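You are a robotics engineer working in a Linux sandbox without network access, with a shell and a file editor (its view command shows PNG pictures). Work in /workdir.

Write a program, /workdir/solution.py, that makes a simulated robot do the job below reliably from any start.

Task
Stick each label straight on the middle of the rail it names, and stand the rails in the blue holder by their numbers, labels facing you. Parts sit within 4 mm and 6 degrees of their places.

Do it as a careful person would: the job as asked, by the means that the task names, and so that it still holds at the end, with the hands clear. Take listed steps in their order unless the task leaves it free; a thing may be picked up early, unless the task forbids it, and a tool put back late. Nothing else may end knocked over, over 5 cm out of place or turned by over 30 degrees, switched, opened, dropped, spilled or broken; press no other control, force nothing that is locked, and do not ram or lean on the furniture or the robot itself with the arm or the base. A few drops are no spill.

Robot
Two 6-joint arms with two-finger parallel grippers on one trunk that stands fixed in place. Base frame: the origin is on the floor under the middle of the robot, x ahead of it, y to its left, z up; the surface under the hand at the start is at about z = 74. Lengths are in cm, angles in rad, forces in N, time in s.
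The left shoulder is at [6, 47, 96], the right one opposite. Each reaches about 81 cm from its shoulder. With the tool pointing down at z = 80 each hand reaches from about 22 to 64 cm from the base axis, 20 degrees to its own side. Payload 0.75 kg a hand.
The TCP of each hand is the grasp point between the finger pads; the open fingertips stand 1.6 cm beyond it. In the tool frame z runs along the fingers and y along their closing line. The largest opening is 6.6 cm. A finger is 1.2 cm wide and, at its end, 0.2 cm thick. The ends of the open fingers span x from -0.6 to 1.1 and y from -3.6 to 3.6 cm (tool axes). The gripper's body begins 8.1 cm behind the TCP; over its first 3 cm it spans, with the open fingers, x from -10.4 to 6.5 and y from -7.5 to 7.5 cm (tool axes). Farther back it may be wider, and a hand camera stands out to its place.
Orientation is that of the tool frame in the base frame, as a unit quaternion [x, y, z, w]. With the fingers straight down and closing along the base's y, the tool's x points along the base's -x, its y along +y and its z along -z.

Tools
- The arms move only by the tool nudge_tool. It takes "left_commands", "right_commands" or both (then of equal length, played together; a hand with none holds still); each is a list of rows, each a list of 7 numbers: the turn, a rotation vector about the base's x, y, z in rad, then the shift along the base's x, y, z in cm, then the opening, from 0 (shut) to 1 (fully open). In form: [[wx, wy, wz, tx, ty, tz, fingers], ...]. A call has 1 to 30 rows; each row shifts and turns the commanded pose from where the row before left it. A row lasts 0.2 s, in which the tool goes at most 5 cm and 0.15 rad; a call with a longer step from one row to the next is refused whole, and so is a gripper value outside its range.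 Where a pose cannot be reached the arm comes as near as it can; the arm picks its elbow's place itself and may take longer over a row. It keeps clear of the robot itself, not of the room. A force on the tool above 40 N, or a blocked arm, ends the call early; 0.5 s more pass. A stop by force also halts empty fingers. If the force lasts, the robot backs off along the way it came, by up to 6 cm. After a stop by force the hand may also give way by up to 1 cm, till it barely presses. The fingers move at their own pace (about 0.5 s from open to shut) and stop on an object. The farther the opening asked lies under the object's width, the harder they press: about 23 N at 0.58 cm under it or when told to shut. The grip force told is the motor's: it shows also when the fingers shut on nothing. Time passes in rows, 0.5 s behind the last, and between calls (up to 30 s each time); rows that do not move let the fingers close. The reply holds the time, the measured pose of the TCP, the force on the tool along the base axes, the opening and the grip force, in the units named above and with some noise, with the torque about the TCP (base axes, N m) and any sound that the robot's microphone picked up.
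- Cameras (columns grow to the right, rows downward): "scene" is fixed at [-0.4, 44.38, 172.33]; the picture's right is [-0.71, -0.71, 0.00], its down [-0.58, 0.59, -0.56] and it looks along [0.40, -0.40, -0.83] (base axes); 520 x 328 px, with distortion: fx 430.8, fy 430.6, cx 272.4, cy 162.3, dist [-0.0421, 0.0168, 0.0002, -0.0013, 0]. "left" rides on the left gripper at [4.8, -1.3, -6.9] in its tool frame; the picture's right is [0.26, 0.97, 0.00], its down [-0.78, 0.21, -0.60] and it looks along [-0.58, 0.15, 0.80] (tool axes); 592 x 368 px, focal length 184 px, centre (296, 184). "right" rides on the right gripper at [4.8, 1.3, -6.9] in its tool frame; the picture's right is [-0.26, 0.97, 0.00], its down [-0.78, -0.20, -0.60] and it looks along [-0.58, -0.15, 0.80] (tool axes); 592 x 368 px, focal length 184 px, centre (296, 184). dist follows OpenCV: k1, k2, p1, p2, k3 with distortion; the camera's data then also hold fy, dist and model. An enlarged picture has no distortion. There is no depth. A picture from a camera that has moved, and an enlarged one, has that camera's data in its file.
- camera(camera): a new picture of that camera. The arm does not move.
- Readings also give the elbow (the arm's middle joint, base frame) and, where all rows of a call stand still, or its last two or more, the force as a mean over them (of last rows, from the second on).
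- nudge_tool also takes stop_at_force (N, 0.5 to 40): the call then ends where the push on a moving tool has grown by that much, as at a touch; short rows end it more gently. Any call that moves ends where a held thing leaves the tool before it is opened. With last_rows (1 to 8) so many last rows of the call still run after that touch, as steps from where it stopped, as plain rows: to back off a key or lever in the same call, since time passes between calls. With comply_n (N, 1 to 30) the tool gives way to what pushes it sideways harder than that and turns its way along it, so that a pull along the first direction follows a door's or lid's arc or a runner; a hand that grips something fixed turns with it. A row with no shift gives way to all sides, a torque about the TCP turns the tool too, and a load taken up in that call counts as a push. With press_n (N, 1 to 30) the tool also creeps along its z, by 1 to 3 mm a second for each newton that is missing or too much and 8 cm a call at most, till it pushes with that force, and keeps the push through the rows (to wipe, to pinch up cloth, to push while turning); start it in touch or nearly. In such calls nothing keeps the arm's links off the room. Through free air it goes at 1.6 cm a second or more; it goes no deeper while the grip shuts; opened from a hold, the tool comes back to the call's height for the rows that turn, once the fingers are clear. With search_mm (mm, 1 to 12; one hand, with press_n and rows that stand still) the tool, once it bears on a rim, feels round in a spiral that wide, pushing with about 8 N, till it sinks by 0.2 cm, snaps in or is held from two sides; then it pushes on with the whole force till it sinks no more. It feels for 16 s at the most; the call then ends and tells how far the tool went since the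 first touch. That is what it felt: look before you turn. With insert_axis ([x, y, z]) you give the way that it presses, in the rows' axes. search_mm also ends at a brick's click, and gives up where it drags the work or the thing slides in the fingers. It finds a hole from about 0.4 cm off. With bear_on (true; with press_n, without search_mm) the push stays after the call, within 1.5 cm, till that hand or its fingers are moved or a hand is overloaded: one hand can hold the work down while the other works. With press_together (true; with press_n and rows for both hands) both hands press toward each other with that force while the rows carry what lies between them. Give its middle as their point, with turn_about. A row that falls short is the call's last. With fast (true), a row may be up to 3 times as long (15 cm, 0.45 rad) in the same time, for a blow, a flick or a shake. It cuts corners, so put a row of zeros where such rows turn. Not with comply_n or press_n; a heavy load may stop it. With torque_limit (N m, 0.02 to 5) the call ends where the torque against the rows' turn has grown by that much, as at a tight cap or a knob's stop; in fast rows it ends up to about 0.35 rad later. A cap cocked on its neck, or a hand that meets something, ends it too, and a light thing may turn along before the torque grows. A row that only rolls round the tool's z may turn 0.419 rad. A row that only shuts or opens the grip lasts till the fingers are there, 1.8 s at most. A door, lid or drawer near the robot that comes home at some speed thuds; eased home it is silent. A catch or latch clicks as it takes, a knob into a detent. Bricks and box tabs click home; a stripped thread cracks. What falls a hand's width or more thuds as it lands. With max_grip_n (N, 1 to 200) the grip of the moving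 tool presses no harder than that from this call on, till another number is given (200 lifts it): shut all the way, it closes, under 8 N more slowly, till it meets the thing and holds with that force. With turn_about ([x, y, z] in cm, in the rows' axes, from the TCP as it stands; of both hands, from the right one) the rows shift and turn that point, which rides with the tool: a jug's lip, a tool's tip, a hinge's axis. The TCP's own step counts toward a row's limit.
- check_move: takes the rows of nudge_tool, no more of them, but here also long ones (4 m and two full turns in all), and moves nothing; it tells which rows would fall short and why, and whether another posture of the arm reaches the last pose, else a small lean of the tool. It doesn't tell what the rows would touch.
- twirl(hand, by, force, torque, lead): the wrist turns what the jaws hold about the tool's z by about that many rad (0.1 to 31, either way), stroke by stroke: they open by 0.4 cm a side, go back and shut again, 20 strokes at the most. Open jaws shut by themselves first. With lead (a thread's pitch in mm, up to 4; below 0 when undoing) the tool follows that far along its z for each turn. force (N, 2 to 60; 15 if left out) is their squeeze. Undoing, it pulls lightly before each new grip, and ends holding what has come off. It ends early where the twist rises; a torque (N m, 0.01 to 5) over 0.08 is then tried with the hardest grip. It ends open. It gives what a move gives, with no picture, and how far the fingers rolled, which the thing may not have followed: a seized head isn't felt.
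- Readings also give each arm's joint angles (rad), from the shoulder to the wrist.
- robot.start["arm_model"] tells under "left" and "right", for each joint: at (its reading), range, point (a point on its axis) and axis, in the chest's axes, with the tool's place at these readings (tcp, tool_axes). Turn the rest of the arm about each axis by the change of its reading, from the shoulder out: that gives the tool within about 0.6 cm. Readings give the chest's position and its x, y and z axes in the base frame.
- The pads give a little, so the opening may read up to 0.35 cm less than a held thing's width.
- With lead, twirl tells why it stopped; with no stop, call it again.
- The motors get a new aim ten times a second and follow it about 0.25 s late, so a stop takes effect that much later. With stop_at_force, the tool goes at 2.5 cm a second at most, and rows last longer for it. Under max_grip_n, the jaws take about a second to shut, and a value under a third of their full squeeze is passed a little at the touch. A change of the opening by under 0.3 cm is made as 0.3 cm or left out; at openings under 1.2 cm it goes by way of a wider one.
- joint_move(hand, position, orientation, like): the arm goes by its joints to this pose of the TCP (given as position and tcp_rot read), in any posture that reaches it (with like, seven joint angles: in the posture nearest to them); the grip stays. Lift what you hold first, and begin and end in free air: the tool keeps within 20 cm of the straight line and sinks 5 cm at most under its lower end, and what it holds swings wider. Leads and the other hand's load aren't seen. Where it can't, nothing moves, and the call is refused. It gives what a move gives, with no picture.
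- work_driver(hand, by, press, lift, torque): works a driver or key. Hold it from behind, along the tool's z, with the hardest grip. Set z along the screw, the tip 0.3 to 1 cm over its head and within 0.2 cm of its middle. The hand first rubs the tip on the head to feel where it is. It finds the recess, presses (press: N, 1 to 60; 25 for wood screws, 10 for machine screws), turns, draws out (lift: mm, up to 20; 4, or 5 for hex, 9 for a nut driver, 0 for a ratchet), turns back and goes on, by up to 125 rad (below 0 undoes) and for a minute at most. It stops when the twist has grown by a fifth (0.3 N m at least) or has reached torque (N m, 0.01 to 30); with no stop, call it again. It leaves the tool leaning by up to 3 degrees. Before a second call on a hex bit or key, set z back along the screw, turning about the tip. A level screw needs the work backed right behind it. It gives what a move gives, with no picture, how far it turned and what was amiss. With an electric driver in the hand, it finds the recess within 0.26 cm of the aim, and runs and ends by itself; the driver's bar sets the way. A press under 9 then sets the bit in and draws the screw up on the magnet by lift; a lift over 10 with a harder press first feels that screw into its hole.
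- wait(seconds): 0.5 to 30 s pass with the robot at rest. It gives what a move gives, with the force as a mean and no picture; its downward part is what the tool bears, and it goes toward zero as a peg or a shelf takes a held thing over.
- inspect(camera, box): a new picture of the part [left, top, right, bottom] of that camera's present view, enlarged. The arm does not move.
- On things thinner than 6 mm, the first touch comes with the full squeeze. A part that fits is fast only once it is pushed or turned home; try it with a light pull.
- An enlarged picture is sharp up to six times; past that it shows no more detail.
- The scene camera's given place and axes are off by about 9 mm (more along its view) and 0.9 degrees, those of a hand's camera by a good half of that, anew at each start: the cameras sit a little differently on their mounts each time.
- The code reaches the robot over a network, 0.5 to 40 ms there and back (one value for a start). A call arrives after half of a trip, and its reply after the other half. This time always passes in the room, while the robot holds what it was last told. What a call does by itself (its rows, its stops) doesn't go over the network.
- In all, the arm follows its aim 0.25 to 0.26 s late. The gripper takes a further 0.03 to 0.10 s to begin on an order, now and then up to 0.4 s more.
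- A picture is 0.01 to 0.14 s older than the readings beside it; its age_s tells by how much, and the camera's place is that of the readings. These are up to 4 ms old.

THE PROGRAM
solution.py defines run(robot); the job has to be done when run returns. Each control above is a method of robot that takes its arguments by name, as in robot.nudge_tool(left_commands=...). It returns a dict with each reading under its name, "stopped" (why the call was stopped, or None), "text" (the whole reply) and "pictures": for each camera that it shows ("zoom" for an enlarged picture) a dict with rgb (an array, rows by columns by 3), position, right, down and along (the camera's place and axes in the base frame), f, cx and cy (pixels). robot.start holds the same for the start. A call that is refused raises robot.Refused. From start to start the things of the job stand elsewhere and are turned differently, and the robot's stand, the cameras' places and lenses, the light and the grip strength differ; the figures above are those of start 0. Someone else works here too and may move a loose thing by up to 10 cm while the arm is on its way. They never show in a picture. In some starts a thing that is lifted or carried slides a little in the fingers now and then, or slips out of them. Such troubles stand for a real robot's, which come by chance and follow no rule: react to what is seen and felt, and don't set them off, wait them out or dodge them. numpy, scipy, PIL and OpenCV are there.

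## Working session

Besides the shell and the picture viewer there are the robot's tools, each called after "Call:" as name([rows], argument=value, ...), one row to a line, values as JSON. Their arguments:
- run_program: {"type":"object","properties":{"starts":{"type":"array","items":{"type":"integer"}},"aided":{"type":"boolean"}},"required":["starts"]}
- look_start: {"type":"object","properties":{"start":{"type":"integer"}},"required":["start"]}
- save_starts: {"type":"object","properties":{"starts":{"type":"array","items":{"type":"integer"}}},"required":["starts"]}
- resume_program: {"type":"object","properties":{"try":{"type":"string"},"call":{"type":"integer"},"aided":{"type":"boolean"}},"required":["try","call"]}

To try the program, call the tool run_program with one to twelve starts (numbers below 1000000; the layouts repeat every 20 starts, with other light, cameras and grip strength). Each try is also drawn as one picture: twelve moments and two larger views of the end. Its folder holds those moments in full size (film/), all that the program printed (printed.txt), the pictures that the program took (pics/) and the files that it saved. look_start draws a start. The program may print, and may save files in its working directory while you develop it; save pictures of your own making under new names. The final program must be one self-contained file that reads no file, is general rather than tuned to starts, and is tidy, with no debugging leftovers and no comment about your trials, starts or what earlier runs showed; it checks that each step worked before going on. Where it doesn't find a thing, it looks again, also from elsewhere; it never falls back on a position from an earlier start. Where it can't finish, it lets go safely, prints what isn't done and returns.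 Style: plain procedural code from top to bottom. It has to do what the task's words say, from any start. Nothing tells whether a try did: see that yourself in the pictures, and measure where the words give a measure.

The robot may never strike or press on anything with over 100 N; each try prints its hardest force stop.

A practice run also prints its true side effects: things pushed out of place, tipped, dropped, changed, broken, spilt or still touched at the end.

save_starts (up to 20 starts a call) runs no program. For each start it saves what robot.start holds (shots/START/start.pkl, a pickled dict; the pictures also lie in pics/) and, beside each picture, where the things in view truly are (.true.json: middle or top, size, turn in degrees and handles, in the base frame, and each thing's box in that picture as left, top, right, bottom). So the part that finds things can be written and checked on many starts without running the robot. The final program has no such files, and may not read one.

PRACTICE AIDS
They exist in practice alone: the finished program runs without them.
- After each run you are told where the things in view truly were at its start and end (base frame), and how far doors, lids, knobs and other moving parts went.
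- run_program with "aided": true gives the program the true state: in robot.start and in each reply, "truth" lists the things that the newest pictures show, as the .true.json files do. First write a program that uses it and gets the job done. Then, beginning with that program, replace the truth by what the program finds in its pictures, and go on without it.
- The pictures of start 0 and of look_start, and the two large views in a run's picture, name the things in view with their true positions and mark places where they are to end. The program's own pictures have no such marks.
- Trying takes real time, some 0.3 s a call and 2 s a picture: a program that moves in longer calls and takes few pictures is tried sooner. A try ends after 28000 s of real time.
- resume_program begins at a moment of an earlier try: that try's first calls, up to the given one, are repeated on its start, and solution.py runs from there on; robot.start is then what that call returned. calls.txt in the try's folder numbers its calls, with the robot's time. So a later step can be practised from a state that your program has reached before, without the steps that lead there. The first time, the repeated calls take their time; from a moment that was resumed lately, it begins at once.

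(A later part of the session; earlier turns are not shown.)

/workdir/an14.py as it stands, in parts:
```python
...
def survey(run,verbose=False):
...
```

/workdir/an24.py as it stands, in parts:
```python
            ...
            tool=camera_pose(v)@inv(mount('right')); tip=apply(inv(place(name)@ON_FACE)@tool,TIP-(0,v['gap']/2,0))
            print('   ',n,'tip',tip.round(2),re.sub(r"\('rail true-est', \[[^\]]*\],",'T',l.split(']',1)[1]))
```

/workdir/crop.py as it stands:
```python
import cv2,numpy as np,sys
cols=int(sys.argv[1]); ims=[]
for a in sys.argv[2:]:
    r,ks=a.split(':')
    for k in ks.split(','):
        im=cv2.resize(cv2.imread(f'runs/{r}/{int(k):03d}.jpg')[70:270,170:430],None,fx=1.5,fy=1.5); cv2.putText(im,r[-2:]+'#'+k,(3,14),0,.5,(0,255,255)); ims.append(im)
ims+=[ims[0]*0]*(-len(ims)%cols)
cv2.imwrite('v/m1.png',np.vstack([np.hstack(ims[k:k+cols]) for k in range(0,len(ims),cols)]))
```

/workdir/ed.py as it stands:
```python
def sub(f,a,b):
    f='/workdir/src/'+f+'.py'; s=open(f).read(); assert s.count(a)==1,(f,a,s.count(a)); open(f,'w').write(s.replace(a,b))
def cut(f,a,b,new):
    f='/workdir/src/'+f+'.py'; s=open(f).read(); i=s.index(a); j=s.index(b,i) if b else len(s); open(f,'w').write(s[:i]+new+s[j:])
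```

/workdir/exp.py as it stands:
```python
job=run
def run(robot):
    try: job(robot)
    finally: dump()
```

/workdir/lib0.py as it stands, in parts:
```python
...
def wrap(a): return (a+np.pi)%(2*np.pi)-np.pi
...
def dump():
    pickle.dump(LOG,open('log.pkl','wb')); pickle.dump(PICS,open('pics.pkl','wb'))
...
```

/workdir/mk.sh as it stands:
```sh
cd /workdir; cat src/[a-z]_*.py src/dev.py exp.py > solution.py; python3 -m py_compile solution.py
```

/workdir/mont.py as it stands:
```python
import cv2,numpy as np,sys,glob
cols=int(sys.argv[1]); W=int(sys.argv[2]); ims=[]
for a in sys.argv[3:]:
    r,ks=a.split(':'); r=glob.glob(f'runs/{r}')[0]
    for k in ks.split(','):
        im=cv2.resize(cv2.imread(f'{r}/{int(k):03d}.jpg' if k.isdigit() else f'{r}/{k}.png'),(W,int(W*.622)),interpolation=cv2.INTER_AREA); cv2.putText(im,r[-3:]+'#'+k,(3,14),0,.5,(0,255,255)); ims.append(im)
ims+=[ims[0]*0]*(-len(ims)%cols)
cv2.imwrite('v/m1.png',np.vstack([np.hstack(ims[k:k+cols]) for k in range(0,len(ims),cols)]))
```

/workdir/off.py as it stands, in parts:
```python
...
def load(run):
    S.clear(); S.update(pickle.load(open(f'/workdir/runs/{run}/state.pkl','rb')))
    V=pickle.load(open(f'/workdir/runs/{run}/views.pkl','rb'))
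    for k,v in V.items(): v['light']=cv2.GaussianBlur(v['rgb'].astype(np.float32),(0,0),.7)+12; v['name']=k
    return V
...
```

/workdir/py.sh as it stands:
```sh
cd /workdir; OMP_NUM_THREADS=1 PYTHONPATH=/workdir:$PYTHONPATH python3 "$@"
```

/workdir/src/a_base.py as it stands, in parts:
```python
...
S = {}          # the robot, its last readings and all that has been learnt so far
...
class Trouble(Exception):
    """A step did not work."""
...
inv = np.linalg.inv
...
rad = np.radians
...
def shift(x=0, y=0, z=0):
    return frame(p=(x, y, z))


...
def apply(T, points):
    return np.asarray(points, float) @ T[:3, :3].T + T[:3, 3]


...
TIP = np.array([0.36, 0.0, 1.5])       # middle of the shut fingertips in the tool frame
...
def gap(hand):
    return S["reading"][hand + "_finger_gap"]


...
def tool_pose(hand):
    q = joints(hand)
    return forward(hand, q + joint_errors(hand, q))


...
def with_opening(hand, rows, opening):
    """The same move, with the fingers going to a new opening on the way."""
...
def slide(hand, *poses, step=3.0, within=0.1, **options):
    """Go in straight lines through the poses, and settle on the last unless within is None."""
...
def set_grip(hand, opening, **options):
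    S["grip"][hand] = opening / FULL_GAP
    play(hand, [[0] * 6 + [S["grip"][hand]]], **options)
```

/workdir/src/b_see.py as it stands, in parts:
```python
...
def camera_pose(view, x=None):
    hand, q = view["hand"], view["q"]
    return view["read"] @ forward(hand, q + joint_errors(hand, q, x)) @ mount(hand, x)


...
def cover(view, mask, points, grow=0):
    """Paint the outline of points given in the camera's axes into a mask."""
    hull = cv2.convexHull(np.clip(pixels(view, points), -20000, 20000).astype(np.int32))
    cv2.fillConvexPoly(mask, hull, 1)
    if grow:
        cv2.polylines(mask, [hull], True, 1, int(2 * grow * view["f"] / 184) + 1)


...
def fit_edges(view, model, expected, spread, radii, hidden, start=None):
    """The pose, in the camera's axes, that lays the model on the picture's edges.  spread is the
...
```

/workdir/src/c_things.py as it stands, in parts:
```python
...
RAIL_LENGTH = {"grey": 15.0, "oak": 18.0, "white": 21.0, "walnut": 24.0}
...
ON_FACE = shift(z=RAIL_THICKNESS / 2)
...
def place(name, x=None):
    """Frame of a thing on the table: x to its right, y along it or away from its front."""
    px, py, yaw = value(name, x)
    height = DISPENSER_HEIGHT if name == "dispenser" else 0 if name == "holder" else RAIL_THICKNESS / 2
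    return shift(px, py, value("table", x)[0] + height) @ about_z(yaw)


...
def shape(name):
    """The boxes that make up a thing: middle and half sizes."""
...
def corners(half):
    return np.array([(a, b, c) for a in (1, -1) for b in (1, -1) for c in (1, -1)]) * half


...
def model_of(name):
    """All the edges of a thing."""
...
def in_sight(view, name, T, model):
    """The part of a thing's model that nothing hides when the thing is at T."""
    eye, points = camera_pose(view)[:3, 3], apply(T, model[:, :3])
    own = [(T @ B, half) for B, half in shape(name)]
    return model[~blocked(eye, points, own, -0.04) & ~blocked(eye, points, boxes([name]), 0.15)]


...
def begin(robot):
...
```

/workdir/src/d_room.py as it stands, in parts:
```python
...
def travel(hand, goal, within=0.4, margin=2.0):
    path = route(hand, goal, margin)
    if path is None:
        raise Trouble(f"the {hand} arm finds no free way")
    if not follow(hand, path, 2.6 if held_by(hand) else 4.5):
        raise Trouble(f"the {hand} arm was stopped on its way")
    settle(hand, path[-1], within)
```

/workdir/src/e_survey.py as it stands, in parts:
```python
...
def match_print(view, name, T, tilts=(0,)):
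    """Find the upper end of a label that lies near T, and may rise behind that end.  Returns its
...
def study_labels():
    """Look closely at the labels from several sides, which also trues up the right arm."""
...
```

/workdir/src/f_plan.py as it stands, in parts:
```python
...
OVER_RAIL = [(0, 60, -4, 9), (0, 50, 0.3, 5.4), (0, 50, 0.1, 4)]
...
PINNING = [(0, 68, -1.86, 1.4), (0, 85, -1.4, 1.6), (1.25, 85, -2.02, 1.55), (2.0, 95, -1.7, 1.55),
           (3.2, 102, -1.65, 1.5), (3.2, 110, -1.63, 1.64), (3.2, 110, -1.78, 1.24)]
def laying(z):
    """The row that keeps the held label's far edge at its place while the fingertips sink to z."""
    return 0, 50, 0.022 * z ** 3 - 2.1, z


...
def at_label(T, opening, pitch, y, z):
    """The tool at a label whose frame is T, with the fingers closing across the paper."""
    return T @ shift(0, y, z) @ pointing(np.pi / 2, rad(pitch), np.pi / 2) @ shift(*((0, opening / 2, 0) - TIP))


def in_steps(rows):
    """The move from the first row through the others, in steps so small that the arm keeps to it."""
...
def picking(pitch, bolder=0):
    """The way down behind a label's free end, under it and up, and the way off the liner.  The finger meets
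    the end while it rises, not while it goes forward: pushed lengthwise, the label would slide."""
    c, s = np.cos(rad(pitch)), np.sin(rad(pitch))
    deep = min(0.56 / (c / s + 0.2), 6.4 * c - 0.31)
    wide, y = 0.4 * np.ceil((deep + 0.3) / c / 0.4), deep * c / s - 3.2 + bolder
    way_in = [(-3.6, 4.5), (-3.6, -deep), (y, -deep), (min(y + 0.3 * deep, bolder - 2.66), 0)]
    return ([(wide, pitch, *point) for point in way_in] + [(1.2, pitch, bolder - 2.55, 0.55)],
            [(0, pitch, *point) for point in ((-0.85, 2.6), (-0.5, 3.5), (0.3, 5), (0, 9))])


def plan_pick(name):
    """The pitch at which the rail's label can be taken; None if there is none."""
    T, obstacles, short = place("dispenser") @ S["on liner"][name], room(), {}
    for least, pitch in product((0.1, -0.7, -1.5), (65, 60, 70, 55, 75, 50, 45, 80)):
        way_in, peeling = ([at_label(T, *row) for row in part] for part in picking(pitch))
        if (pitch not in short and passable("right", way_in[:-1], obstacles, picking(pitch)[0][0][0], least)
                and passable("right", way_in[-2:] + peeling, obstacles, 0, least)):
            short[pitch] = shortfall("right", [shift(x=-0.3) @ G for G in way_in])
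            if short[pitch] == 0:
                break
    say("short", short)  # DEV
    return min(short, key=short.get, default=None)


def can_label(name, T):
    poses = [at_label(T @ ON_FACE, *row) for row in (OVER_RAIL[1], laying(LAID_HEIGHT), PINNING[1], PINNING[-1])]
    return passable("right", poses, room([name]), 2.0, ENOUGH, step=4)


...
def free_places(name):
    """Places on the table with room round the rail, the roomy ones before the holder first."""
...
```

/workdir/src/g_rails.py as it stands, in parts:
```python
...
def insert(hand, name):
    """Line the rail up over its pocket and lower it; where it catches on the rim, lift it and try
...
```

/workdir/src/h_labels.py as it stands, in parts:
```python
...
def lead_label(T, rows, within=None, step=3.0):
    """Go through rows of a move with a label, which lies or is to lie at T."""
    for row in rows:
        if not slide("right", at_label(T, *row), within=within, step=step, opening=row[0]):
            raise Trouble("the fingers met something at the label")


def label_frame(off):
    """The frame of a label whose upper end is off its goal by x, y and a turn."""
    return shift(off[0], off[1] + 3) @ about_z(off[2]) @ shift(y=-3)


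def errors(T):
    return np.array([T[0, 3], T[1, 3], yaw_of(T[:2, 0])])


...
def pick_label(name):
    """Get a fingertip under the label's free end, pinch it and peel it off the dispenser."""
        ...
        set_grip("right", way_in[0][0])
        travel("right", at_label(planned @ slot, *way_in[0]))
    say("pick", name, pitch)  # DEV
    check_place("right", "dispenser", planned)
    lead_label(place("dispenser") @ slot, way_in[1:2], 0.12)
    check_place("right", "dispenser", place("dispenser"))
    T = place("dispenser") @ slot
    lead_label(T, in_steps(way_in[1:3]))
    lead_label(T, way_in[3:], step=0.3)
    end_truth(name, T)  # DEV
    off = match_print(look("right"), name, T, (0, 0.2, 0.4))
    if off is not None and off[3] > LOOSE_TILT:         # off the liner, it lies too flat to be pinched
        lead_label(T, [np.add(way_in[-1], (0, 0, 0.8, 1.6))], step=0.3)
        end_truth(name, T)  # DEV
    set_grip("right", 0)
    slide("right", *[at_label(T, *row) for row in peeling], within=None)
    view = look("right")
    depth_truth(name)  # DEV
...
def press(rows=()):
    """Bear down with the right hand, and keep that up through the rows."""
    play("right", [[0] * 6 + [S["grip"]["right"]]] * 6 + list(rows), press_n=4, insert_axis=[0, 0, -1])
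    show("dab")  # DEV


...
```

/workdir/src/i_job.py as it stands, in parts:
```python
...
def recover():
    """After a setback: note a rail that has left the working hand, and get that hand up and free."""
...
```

View /workdir/v/m1.png

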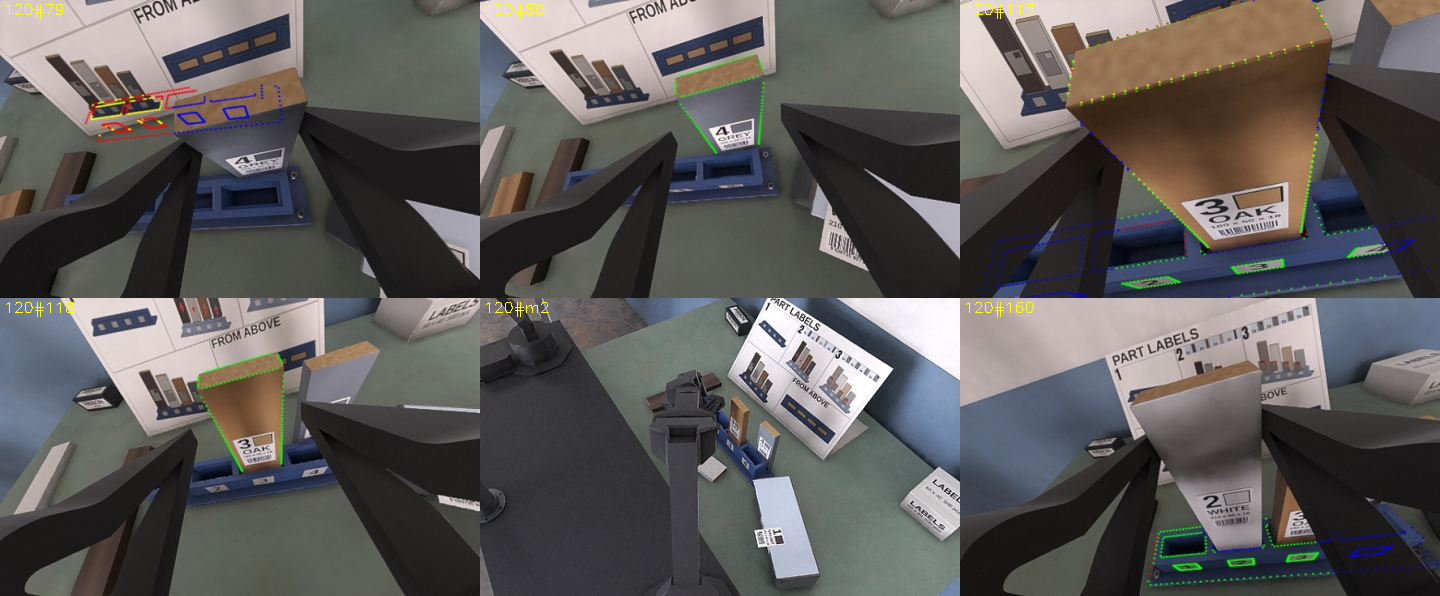

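```bash
cd /workdir && cat > /tmp/e.py <<'EOF'
import pickle,numpy as np
np.set_printoptions(precision=2,suppress=True)
V=pickle.load(open('runs/069_start120/views.pkl','rb')); last=None
for n,v in V.items():
    if 'holder' in v['index']:
        h=v['x'][v['index']['holder']]
        if last is None or np.abs(h-last).max()>0.2: print(n,v['hand'],h)
        last=h
EOF
bash py.sh /tmp/e.py; grep holder runs/069_start120/notes.txt | head -60 | tr '\n' ';'; cat an31.py off.py
```

```text
003 right [41.73 -8.1  -1.53]
005 right [42.48 -8.58 -1.59]
007 right [42.12 -8.76 -1.59]
014 left [43.18 -8.61 -1.5 ]
018 left [44.22 -9.95 -1.51]
112 right [41.64 -8.43 -1.59]
002 holder NO 312 0.95;002 holder NO 205 0.95;002 holder NO 341 0.77;004 holder ok 474 0.95;006 holder ok 447 0.84;008 holder ok 499 0.93;009 holder ok 340 0.97;011 holder ok 87 0.84;013 holder NO 262 0.49;013 holder NO 463 0.86;013 holder NO 387 0.75;013 holder NO 377 0.75;015 holder NO 354 0.70;017 holder NO 196 0.37;017 holder NO 435 0.86;017 holder NO 392 0.76;017 holder NO 308 0.79;066 holder NO 36 0.42;067 holder NO 105 0.54;068 holder NO 62 0.35;069 holder NO 103 0.50;070 holder NO 69 0.34;071 holder NO 110 0.39;072 holder NO 60 0.33;073 holder NO 118 0.45;074 holder NO 59 0.30;075 holder NO 115 0.44;076 holder NO 47 0.24;077 holder NO 84 0.33;078 holder NO 41 0.26;079 holder NO 91 0.33;110 holder NO 38 0.75;111 holder ok 90 0.99;112 holder ok 243 0.92;113 holder ok 235 0.92;114 holder ok 228 0.90;115 holder ok 202 0.98;116 holder ok 180 0.93;117 holder ok 163 0.91;148 holder ok 261 0.95;151 holder NO 37 0.84;152 holder NO 36 0.84;153 holder NO 0 0.00;154 holder ok 261 0.93;155 holder NO 0 0.00;156 holder ok 271 0.96;157 holder NO 0 0.00;158 holder ok 270 0.95;159 holder NO 1 1.00;160 holder ok 258 0.97;161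 holder NO 2 1.00;162 holder ok 252 0.98;163 holder NO 5 0.83;164 holder ok 231 0.99;169 holder NO 60 0.52;171 holder ok 134 0.95;from off import *
import json
from multiprocessing import Pool
def replay(V,upto):
    S.update({"x": np.zeros(0), "P": np.zeros((0, 0)),"on liner": {k: label_slot(k) for k in range(4)},'index':{},'where':{},'on rail':{}})
    add_unknown("table", [74.0], [0.15])
    for hand in HANDS:
        S["table tones"][hand] = np.array([4.7, 0.1, 0.1])
        add_unknown(hand, np.zeros(8), [0.008, 0.012, 0.012, 0.03, 0.025, 0.05, 0.004, 0.006])
        add_unknown(hand + " camera", np.zeros(6), [0.3, 0.3, 0.7, 0.008, 0.008, 0.008])
    for k in sorted(V)[:upto]:
        v=V[k]
        if v['f']>200: measure_fingers(v)
        else: scan(v,THINGS)
def one(run):
    V=load(run); replay(V,18); n=int(run.split('start')[1])%20
    T={t['name']:t for c in ('scene','left','right') for t in json.load(open(f'shots/{n}/pics/000_{c}.true.json'))['things']}
    out=[]
    for name in THINGS:
        t=T.get(name+' rail') or next((t for k,t in T.items() if name in k),None)
        if name not in S['where']: out.append(name+' MISSING')
        elif t:
            c=(place(name)@shape(name)[0][0])[:2,3]; out.append(f"{norm(c-t['centre'][:2]):.1f}")
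    return run+' '+' '.join(out)
if __name__=='__main__':
    cv2.setNumThreads(0)
    with Pool() as p:
        for s in p.imap(one,[d.split('/')[1] for a in sys.argv[1:] for d in sorted(glob.glob(f'runs/{a}*/views.pkl'))]): print(s,flush=True)
import glob,sys,pickle,time
exec(''.join(open(f).read() for f in sorted(glob.glob('/workdir/src/[a-z]_*.py'))+['/workdir/src/dev.py']))
def load(run):
    S.clear(); S.update(pickle.load(open(f'/workdir/runs/{run}/state.pkl','rb')))
    V=pickle.load(open(f'/workdir/runs/{run}/views.pkl','rb'))
    for k,v in V.items(): v['light']=cv2.GaussianBlur(v['rgb'].astype(np.float32),(0,0),.7)+12; v['name']=k
    return V
def montage(ims,cols,scale=1,out='v/m1.png'):
    ims=[cv2.resize(i,None,fx=scale,fy=scale,interpolation=cv2.INTER_AREA) for i in ims]; h=max(i.shape[0] for i in ims); w=max(i.shape[1] for i in ims)
    M=np.zeros((h*((len(ims)+cols-1)//cols),w*cols,3),np.uint8)
    for k,i in enumerate(ims): M[k//cols*h:k//cols*h+i.shape[0],k%cols*w:k%cols*w+i.shape[1]]=i
    cv2.imwrite(out,M)
PAL=np.array([(60,160,60),(30,50,110),(255,255,255),(0,160,255),(130,130,130),(255,60,0),(200,0,200),(0,0,0)],np.uint8)
```

```bash
cd /workdir && grep "^01[0-8]" runs/069_start120/notes.txt | tr '\n' ';'; bash py.sh mont.py 2 592 069*120:11,13,15,17
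```

```text
010 fingers ok 71 0.85;011 holder ok 87 0.84;011 grey NO 54 0.30;011 grey NO 153 0.85;011 oak NO 90 0.45;011 oak NO 176 0.86;011 walnut NO 59 0.31;011 walnut NO 176 0.93;011 white NO 140 0.88;012 fingers ok 67 0.85;013 holder NO 262 0.49;013 holder NO 463 0.86;013 holder NO 387 0.75;013 holder NO 377 0.75;013 grey ok 143 1.00;013 oak NO 57 0.66;013 white NO 0 0.00;013 walnut ok 163 0.99;014 fingers ok 79 0.94;015 holder NO 354 0.70;015 oak ok 116 0.71;015 white NO 98 0.56;015 white NO 172 0.99;015 walnut NO 167 0.83;015 walnut NO 224 1.00;016 fingers ok 79 1.00;017 holder NO 196 0.37;017 holder NO 435 0.86;017 holder NO 392 0.76;017 holder NO 308 0.79;017 grey NO 9 0.18;017 oak NO 23 0.34;017 oak NO 94 1.00;017 white NO 24 0.11;017 white NO 152 0.68;017 walnut NO 65 0.41;017 walnut NO 148 1.00;018 oak NO 53 0.30;018 oak NO 149 1.00;018 white ok 146 0.72;018 walnut NO 76 0.39;018 walnut NO 183 0.97;
```

View /workdir/v/m1.png

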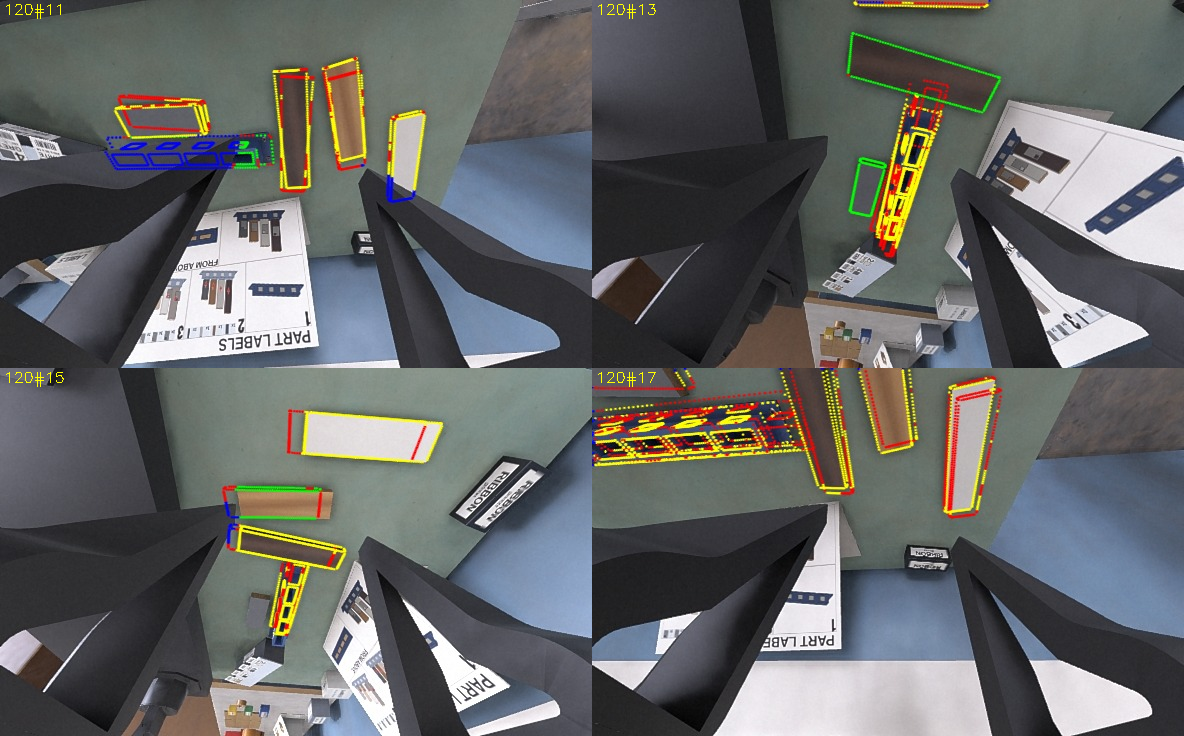

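```bash
cd /workdir && bash py.sh crop.py 4 069_start127:70,71,72,73 069_start124:28,29,32,33 069_start120:178,179 069_start131:165,166
```

```text
(no output)
```

View /workdir/v/m1.png

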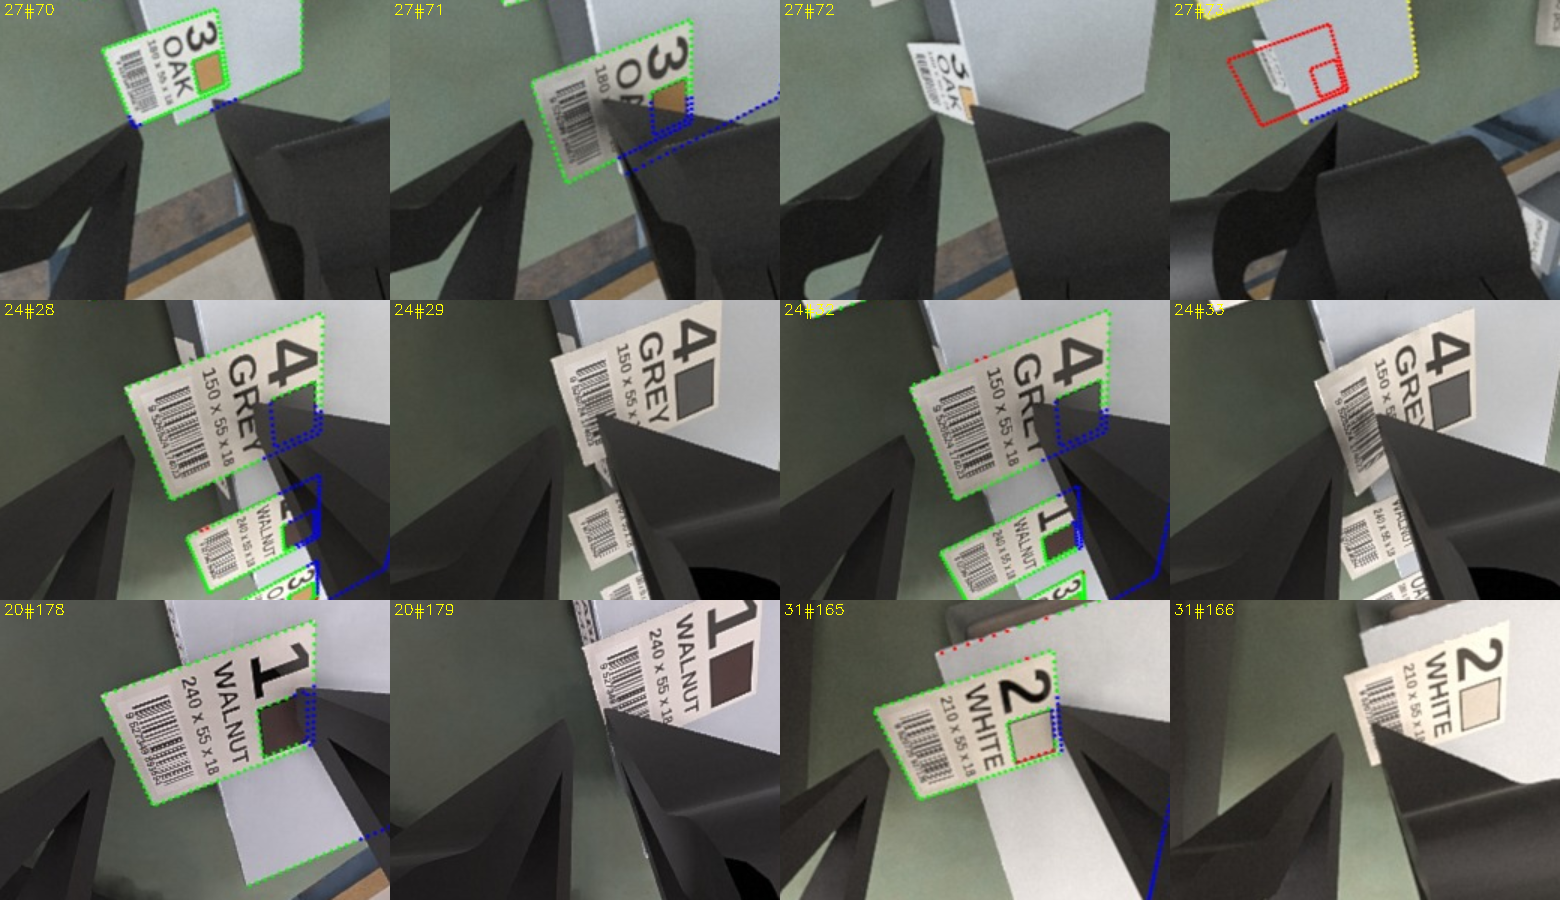

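```bash
cd /workdir && grep "#15[3-9]\]\|#16[0-7]\]" runs/069_start124/log.txt | cut -d'#' -f2- | sed "s/('rail true-est',//; s/  */ /g" | grep -v " at \| up " | cut -c1-130; echo; grep "#12[4-9]\]\|#13[0-1]\]" runs/069_start126/log.txt | cut -d'#' -f2- | sed "s/('rail true-est',//; s/  */ /g" | grep -v " at \| up "| cut -c1-130;  bash py.sh crop.py 4 069_start124:159,160,161,162,163,164,165,166
```

```text
153] match walnut [-0.03 -0.16] [-0.1 13.2] 0.98
153] tip [-0.13 -1.66 2.13] [-0.35, 0.23], [26.4, -11.9], 'label', [-0.1, 0.2, 2.3])
154] match walnut [-0.01 -0.08] [ 0. 10.4] 0.97
154] tip [-0.12 -1.67 2.08] [-0.35, 0.2], [26.4, -11.9], 'label', [-0.1, 0.3, 2.3])
155] match walnut [0.13 0.35] [-0.5 0. ] 0.98
155] tip [-0.03 -1.39 1.53] [-0.31, 0.14], [26.4, -11.7], 'label', [0.01, 0.7, 2.0])
155] peel
156] match walnut [-0.16 0.01] [-0.3 37.8] 0.93
156] tip [-0.29 -0.8 3.36] [-0.41, 0.2], [26.5, -11.4], 'label', [-0.09, 0.7, 3.0])
157] match walnut [ 0.03 -0.05] [ 0.5 25.3] 0.96
157] tip [-0.06 -1.27 2.82] [-0.38, 0.22], [26.5, -11.4], 'label', [0.11, 0.5, 2.7])
158] match walnut [ 0.1 -0.17] [ 0.2 13.8] 0.97
158] tip [-0.04 -1.68 2.18] [-0.36, 0.22], [26.5, -11.4], 'label', [0.1, 0.2, 2.4])
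159] match walnut [ 0.09 -0.03] [-0.3 8. ] 0.98
159] tip [-0.06 -1.64 1.96] [-0.36, 0.18], [26.5, -11.4], 'label', [0.0, 0.3, 2.2])
160] match walnut [ 0.02 -0.01] [-0.1 4.3] 0.98
160] tip [-0.13 -1.73 1.67] [-0.28, 0.21], [26.4, -11.5], 'label', [-0.1, 0.3, 2.1])
161] match walnut [0.03 0.01] [-0.1 5.1] 0.97
161] tip [-0.13 -1.78 1.24] [-0.36, 0.18], [26.5, -11.5], 'label', [0.0, 0.3, 1.9])
161] aim [-0.17 0.27 0.01]
162] match walnut [-0. 0.05] [0. 0.] 0.96
162] tip [-0.13 -1.41 1.34] [-0.34, 0.08], [26.5, -11.2], 'label', [-0.09, 0.6, 2.0])
163] match walnut [ 0.12 -0.19] [-0.5 0.4] 0.92
163] tip [ 0.05 -1.34 1.74] [-0.13, 0.09], [26.4, -11.3], 'label', [-0.19, 0.6, 2.1])
164] match walnut [ 0.12 -0.21] [-0.4 0. ] 0.93
164] tip [ 0.02 -1.94 1.66] [-0.15, 0.06], [26.4, -11.3], 'label', [-0.19, 0.3, 2.1])
165] match walnut [ 0.11 -0.2 ] [-0.8 0.6] 0.93
165] tip [-0.04 -1.64 1.73] [-0.13, 0.07], [26.6, -11.3], 'label', [-0.2, 0.5, 2.2])
166] match walnut [ 0.1 -0.2] [-1.1 2.9] 0.94
166] tip [-0.16 -1.47 1.67] [-0.08, 0.07], [26.6, -11.3], 'label', [-0.2, 0.7, 2.6])
167] tip [-0.24 -1.48 1.86] [-0.08, 0.07], [26.6, -11.3], 'label', [-0.2, 0.8, 2.6])

124] match walnut [-0.02 0.08] [ 0.2 15. ] 0.88
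124] tip [ 0.08 -2.48 1.53] [-0.35, -0.19], [47.7, -51.4], 'label', [0.0, 0.0, 2.1])
125] match walnut [ 0.04 -0.13] [-2.2 8.7] 0.95
125] tip [ 0.01 -2.54 1.64] [-0.38, -0.14], [47.7, -51.4], 'label', [-0.0, -0.2, 2.1])
126] match walnut [ 0.05 -0.28] [-1.4 8.5] 0.93
126] tip [ 0.04 -2.74 1.57] [-0.37, -0.26], [47.7, -51.4], 'label', [-0.0, -0.2, 1.8])
126] steer
127] match walnut [ 0.07 -0.32] [-1.2 6.9] 0.93
127] tip [ 0. -2.74 1.48] [-0.37, -0.37], [47.9, -51.5], 'label', [-0.0, -0.1, 1.8])
127] dab [ 48.57 -52.64 78.89] [0.2, 1.7, 8.4] gap 6.38 0.2 
128] match walnut [ 0.02 -0.31] [1. 0.8] 0.92
128] tip [-0.1 -5.77 2.45] [-0.36, -0.39], [48.0, -50.8], 'label', [-0.01, -0.5, 0.9])
129] match walnut [ 0.06 -0.39] [-0.5 0. ] 0.89
129] tip [-0.03 -6.19 4.69] [-0.25, -0.43], [48.0, -50.8], 'label', [-0.11, -0.6, 0.9])
129] dab [ 48.64 -50.38 77.83] [2.9, -0.4, 8.9] gap 1.22 0.1 
129] dab [ 48.52 -50.14 77.83] [-4.3, 0.9, 6.1] gap 2.8 0.1 
129] dab [ 49.85 -50.32 77.87] [-6.0, 1.1, 8.3] gap 4.76 0.1 
129] dab [ 47.29 -50.32 77.82] [-4.7, -0.1, 7.2] gap 4.76 0.0 
130] match walnut [ 0.09 -0.54] [-0.5 0. ] 0.89
130] tip [-0.12 -3.36 3.88] [-0.22, -0.52], [48.0, -50.8], 'label', [-0.01, -0.6, 0.9])
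130] LABEL walnut [ 0.06 -0.54 -0.01]
130] TRUE label on rail [-0.01 -0.6 0.9 ] 0.0 0 [75.8, 75.9] rail [48.0, -50.8, 74.9] 1.0
130] carry walnut right [34. 6.]
131] check walnut [-0.02 -0.01 0. ] True
```

View /workdir/v/m1.png

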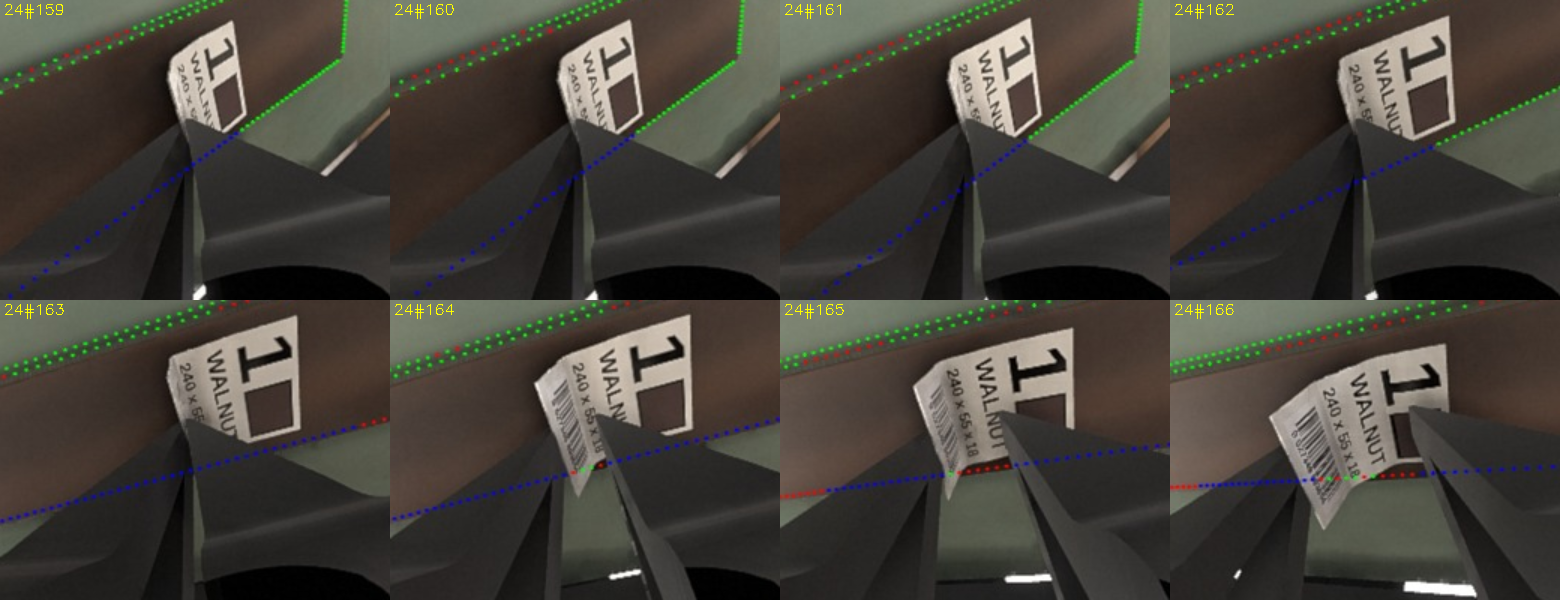

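```bash
cd /workdir && grep "#11[89]\]\|#12[0-3]\]" runs/069_start126/log.txt | cut -d'#' -f2- | sed "s/('rail true-est',//; s/  */ /g" | grep -v " at \| up "| cut -c1-130;  bash py.sh mont.py 3 500 069*126:116,121,122,124,127,130
```

```text
118] match walnut [-0.05 -0.09] [-0.1 0. ] 0.95
118] tip [-0.05 -1.94 1.3 ] [-0.33, -0.3], [47.7, -51.3], 'label', [-0.2, -0.1, 1.9])
118] aim [-0.01 0.17 0.01]
119] match walnut [-0.07 -0.06] [0.3 0. ] 0.95
119] tip [-0.01 -1.56 1.29] [-0.31, -0.42], [47.7, -51.4], 'label', [-0.2, 0.3, 1.9])
120] match walnut [-0.13 -0.16] [0.3 3.5] 0.95
120] tip [-0.05 -1.31 1.54] [-0.27, -0.45], [47.7, -51.4], 'label', [-0.29, 0.6, 2.1])
121] match walnut [-0.16 -0.2 ] [0.4 0. ] 0.95
121] tip [-0.09 -2.05 1.52] [-0.27, -0.5], [47.7, -51.4], 'label', [-0.3, 0.3, 2.1])
122] match walnut [-0.16 -0.32] [-0.8 5.3] 0.9
122] tip [-0.05 -1.59 1.38] [-0.33, -0.56], [47.7, -51.4], 'label', [-0.19, 0.6, 2.0])
123] match walnut [-0.23 1.36] [ 0.8 14.3] 0.88
123] tip [-0.13 -1.29 1.45] [-0.38, -0.28], [47.7, -51.4], 'label', [-0.18, 1.3, 2.1])
123] steer
```

View /workdir/v/m1.png

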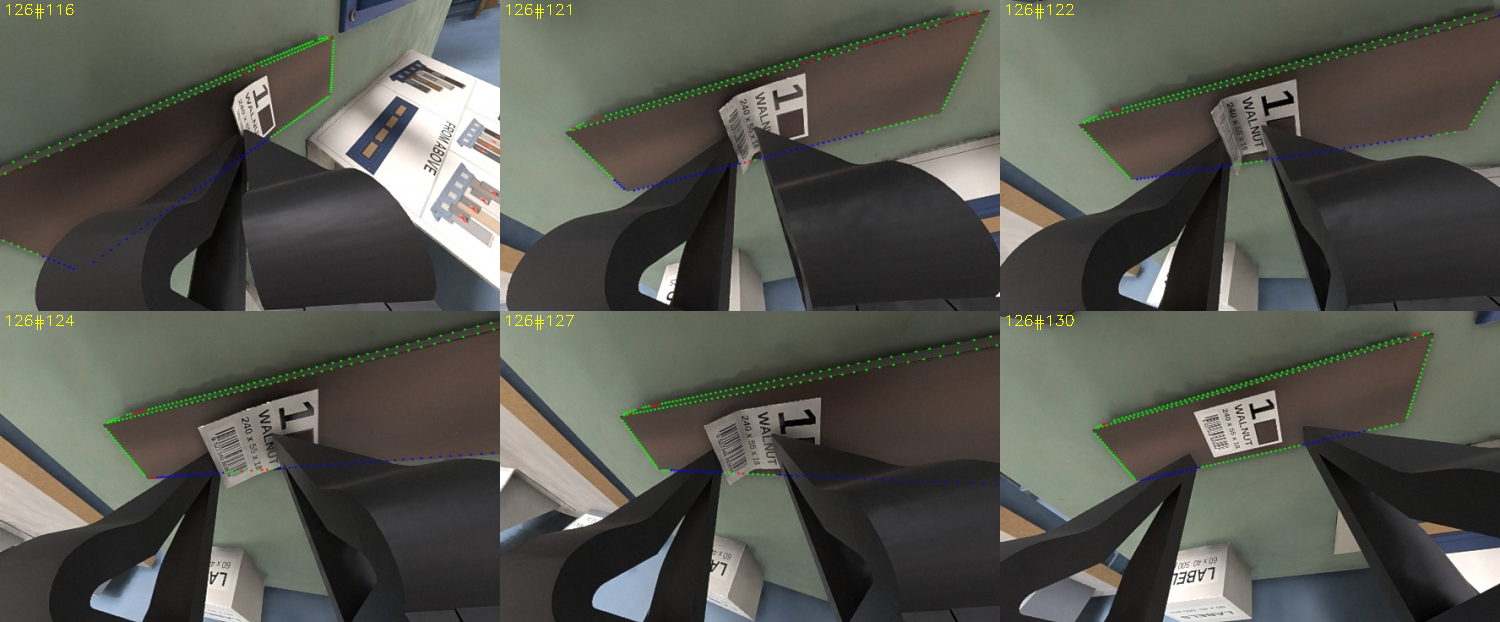

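```bash
cd /workdir && nproc; cat > an32.py <<'EOF'
from off import *
from multiprocessing import Pool
def say(*a): pass
def seqs(run):
    out=[]; cur=None; last=None
    for l in open(f'runs/{run}/log.txt'):
        k=int(l.split('#')[1].split(']')[0]); r=l.split(']',1)[1].strip(); v=[float(x) for x in re.findall(r'-?\d+\.?\d*',r)]
        if r.startswith('match'):
            last=(k,v[0],v[1],v[4]); name=r.split()[1]
            if cur is not None: cur.append(last)
        if r.startswith('aim'): cur=[last]
        if r.startswith(('steer','peel')): cur=None
        if r.startswith('TRUE label') and cur:
            s=1 if abs(wrap(rad(v[3])))<1 else -1
            if np.ptp([c[2] for c in cur])<0.45: out.append((name,s*v[0],s*v[1],cur))
            cur=None
    return out
SP=[(0.1,0.005),(0.2,0.01),(0.4,0.03)]
def one(run):
    V=load(run); res=[]
    for name,tx,ty,cur in seqs(run):
        S['where']={n:'table' for n in ('holder','dispenser',name)}
        rows=[]
        for k,x,y,q in cur:
            v=V[f'{k:03d}']; S['x']=V.get(f'{k+1:03d}',v)['x']; 
            hid=v['hidden'].copy(); E=inv(camera_pose(v))@place(name)
            cover(v,hid,apply(E@ON_FACE,corners((2.3,3.5,0))))
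            model=in_sight(v,name,place(name),model_of(name)); row=[(x-tx,y-ty)]
            for a,b in SP:
                fit=fit_edges(v,model,E,np.diag(np.square([.3,.3,a,b,b,b])),(3,2,2),hid)
                o=match_print(v,name,camera_pose(v)@fit['pose']@ON_FACE,(0,.15))
                row.append((np.nan,np.nan) if o is None else (errors(label_frame(o))[0]-tx,errors(label_frame(o))[1]-ty))
            rows.append(row)
        if len(rows)==11: res.append((run,name,np.array(rows)))
    return res
if __name__=='__main__':
    cv2.setNumThreads(0)
    with Pool() as p: R=sum(p.map(one,[d.split('/')[1] for a in sys.argv[1:] for d in sorted(glob.glob(f'runs/{a}*/views.pkl'))]),[])
    pickle.dump(R,open('/tmp/R.pkl','wb'))
    np.set_printoptions(precision=2)
    for sel in (('grey','oak'),('white','walnut')):
        A=np.array([r[2] for r in R if r[1] in sel]); print(sel,len(A))
        for m in range(A.shape[2]):
            print(m,'y mean',np.nanmean(A[:,:,m,1],0),'sd',np.nanstd(A[:,:,m,1],0),'x rms',np.sqrt(np.nanmean(A[:,:,m,0]**2)).round(2))
EOF
time bash py.sh an32.py 065 069
```

```text
2
('grey', 'oak') 14
0 y mean [ 0.08  0.03 -0.   -0.   -0.02 -0.01 -0.   -0.    0.01 -0.01 -0.  ] sd [0.07 0.09 0.08 0.08 0.09 0.05 0.05 0.06 0.09 0.06 0.05] x rms 0.05
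1 y mean [ 0.1   0.04 -0.01 -0.   -0.02 -0.   -0.01 -0.    0.02 -0.01 -0.  ] sd [0.08 0.09 0.08 0.08 0.08 0.06 0.05 0.06 0.07 0.06 0.05] x rms 0.06
2 y mean [ 0.11  0.03 -0.01 -0.01 -0.02 -0.   -0.01  0.    0.01 -0.01 -0.  ] sd [0.08 0.09 0.08 0.08 0.09 0.05 0.05 0.06 0.08 0.06 0.06] x rms 0.07
3 y mean [ 0.14  0.01 -0.03 -0.02 -0.02 -0.02 -0.04 -0.04  0.01 -0.01 -0.  ] sd [0.09 0.09 0.09 0.09 0.08 0.06 0.05 0.07 0.08 0.05 0.06] x rms 0.06
('white', 'walnut') 10
0 y mean [ 0.06  0.03 -0.   -0.01 -0.03 -0.02  0.03  0.05  0.01  0.02 -0.02] sd [0.06 0.06 0.06 0.05 0.05 0.07 0.07 0.1  0.07 0.05 0.02] x rms 0.1
1 y mean [ 0.05  0.03  0.01 -0.01 -0.02 -0.    0.03  0.05  0.01  0.01 -0.02] sd [0.07 0.07 0.04 0.04 0.05 0.06 0.07 0.1  0.03 0.05 0.03] x rms 0.09
2 y mean [ 0.06  0.02 -0.   -0.02 -0.04 -0.01  0.03  0.04  0.02  0.01 -0.03] sd [0.07 0.07 0.05 0.05 0.05 0.07 0.07 0.1  0.04 0.05 0.02] x rms 0.09
3 y mean [ 0.07 -0.02 -0.02 -0.04 -0.05 -0.03  0.03  0.03  0.02  0.02 -0.03] sd [0.07 0.08 0.09 0.08 0.06 0.07 0.09 0.12 0.04 0.07 0.05] x rms 0.09
real	1m3.731s
user	1m52.949s
sys	0m8.546s
```

```bash
cd /workdir && cat > /tmp/e.py <<'EOF'
import sys; sys.path.insert(0,'/workdir')
from ed import *
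cut('f_plan','    deep = min(0.56','def plan_pick','''    deep = min(0.56 / (c / s + 0.2), 6.4 * c - 0.31)
    wide, y = max(0.4 * np.ceil((deep + 0.3) / c / 0.4), 3.6), deep * c / s - 3.2 + bolder
    way_in = [(-3.5, 4.5), (-3.5, -deep), (y, -deep), (bolder - 2.66, 0.2)]
    return ([(wide, pitch, *point) for point in way_in] + [(DEV.get("last", 1.2), pitch, bolder - 2.6, 0.32)],
            [(0, pitch, *point) for point in ((-0.85, 2.6), (-0.5, 3.5), (0.3, 5), (0, 9))])


''')
sub('h_labels','''    lead_label(T, way_in[3:], step=0.3)
''','''    DEV["trace"] = [name, T]; trace()  # DEV
    lead_label(T, way_in[3:4], step=0.4)
    lead_label(T, in_steps(way_in[3:]))
    say("trace", *DEV.pop("trace")[3:])  # DEV
''')
sub('h_labels','''            raise Trouble("the fingers met something at the label")
''','''            raise Trouble("the fingers met something at the label")
        trace()  # DEV
''')
open('/workdir/src/dev.py','a').write('''def trace():
    if 'trace' not in DEV: return
    tr=DEV['trace']; name,T=tr[:2]; t=[a for a in S['reading'].get('truth',[]) if a['name']==name+' rail label']
    tip=apply(inv(T)@tool_pose('right'),TIP-(0,gap('right')/2,0))
    if len(tr)==2: tr.append(t and apply(inv(T),t[0]['centre'])[1])
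    tr.append(f"{100*(tip[1]+3):.0f},{100*tip[2]:.0f}"+(f"|{10*(apply(inv(T),t[0]['centre'])[1]-tr[2]):.0f},{10*(t[0]['foot_top_z'][1]-81.6):.0f},{t[0]['tilt']:.0f}" if t else ''))
''')
EOF
bash py.sh /tmp/e.py; cat > exp_pick.py <<'EOF'
def dispose(T):
    travel('right',at_label(T,*OVER_RAIL[0])); lead_label(T,[OVER_RAIL[2],laying(2.5),laying(1.3),PINNING[1]]); set_grip('right',1.25); lead_label(T,PINNING[-2:])
    S['label in hand']=None
    press(with_opening("right", [[0, 0, 0, *(tool_pose("right")[:3, 1] * -1.6), 0]], 6.4))
    slide("right", shift(z=5) @ tool_pose("right"), within=None)
def test(robot):
    begin(robot); survey(); study_labels()
    P=next(shift(z=-0.9)@T for T in free_places('grey') if can_label('grey',shift(z=-1.5)@T))
    for k,name in enumerate(RAIL_LENGTH):
        DEV['last']=(1.2,0.8)[k%2]
        for rep in range(3):
            try: pick_label(name)
            except Trouble as e: say('SETBACK',e); recover(); continue
            if k<3: dispose(P)
            break
def run(robot):
    try: test(robot)
    finally: dump()
EOF
cat > sp.py <<'EOF'
import sys,re,glob
full=len(sys.argv)>2
for d in sorted(glob.glob(f'runs/{sys.argv[1]}*')):
    out=[]
    for l in open(d+'/log.txt'):
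        r=l.split(']',1)[1].strip(); v=[float(x) for x in re.findall(r'-?\d+\.?\d*',r)]
        if r.startswith('pick'): s=r[5:7]+r[-2:]; tr=['']; n=0
        if r.startswith('trace'): tr=r.split()[1:]
        if r.startswith('lifted'): n+=1
        if r.startswith('depth'):
            bad=not 0<v[0]<1.5
            out.append(f"{s} {' '.join(tr) if bad or full else tr[-1]}{' up'*(n>1)} d{v[0]:.1f}"+('\n     ' if bad or full else ' ;'))
        if r.startswith('SETBACK') and 'stayed' not in r: out.append(r[8:40]+' ;')
    print(d[14:],*out)
EOF
cp exp_pick.py exp.py; bash mk.sh
```

```text
(no output)
```

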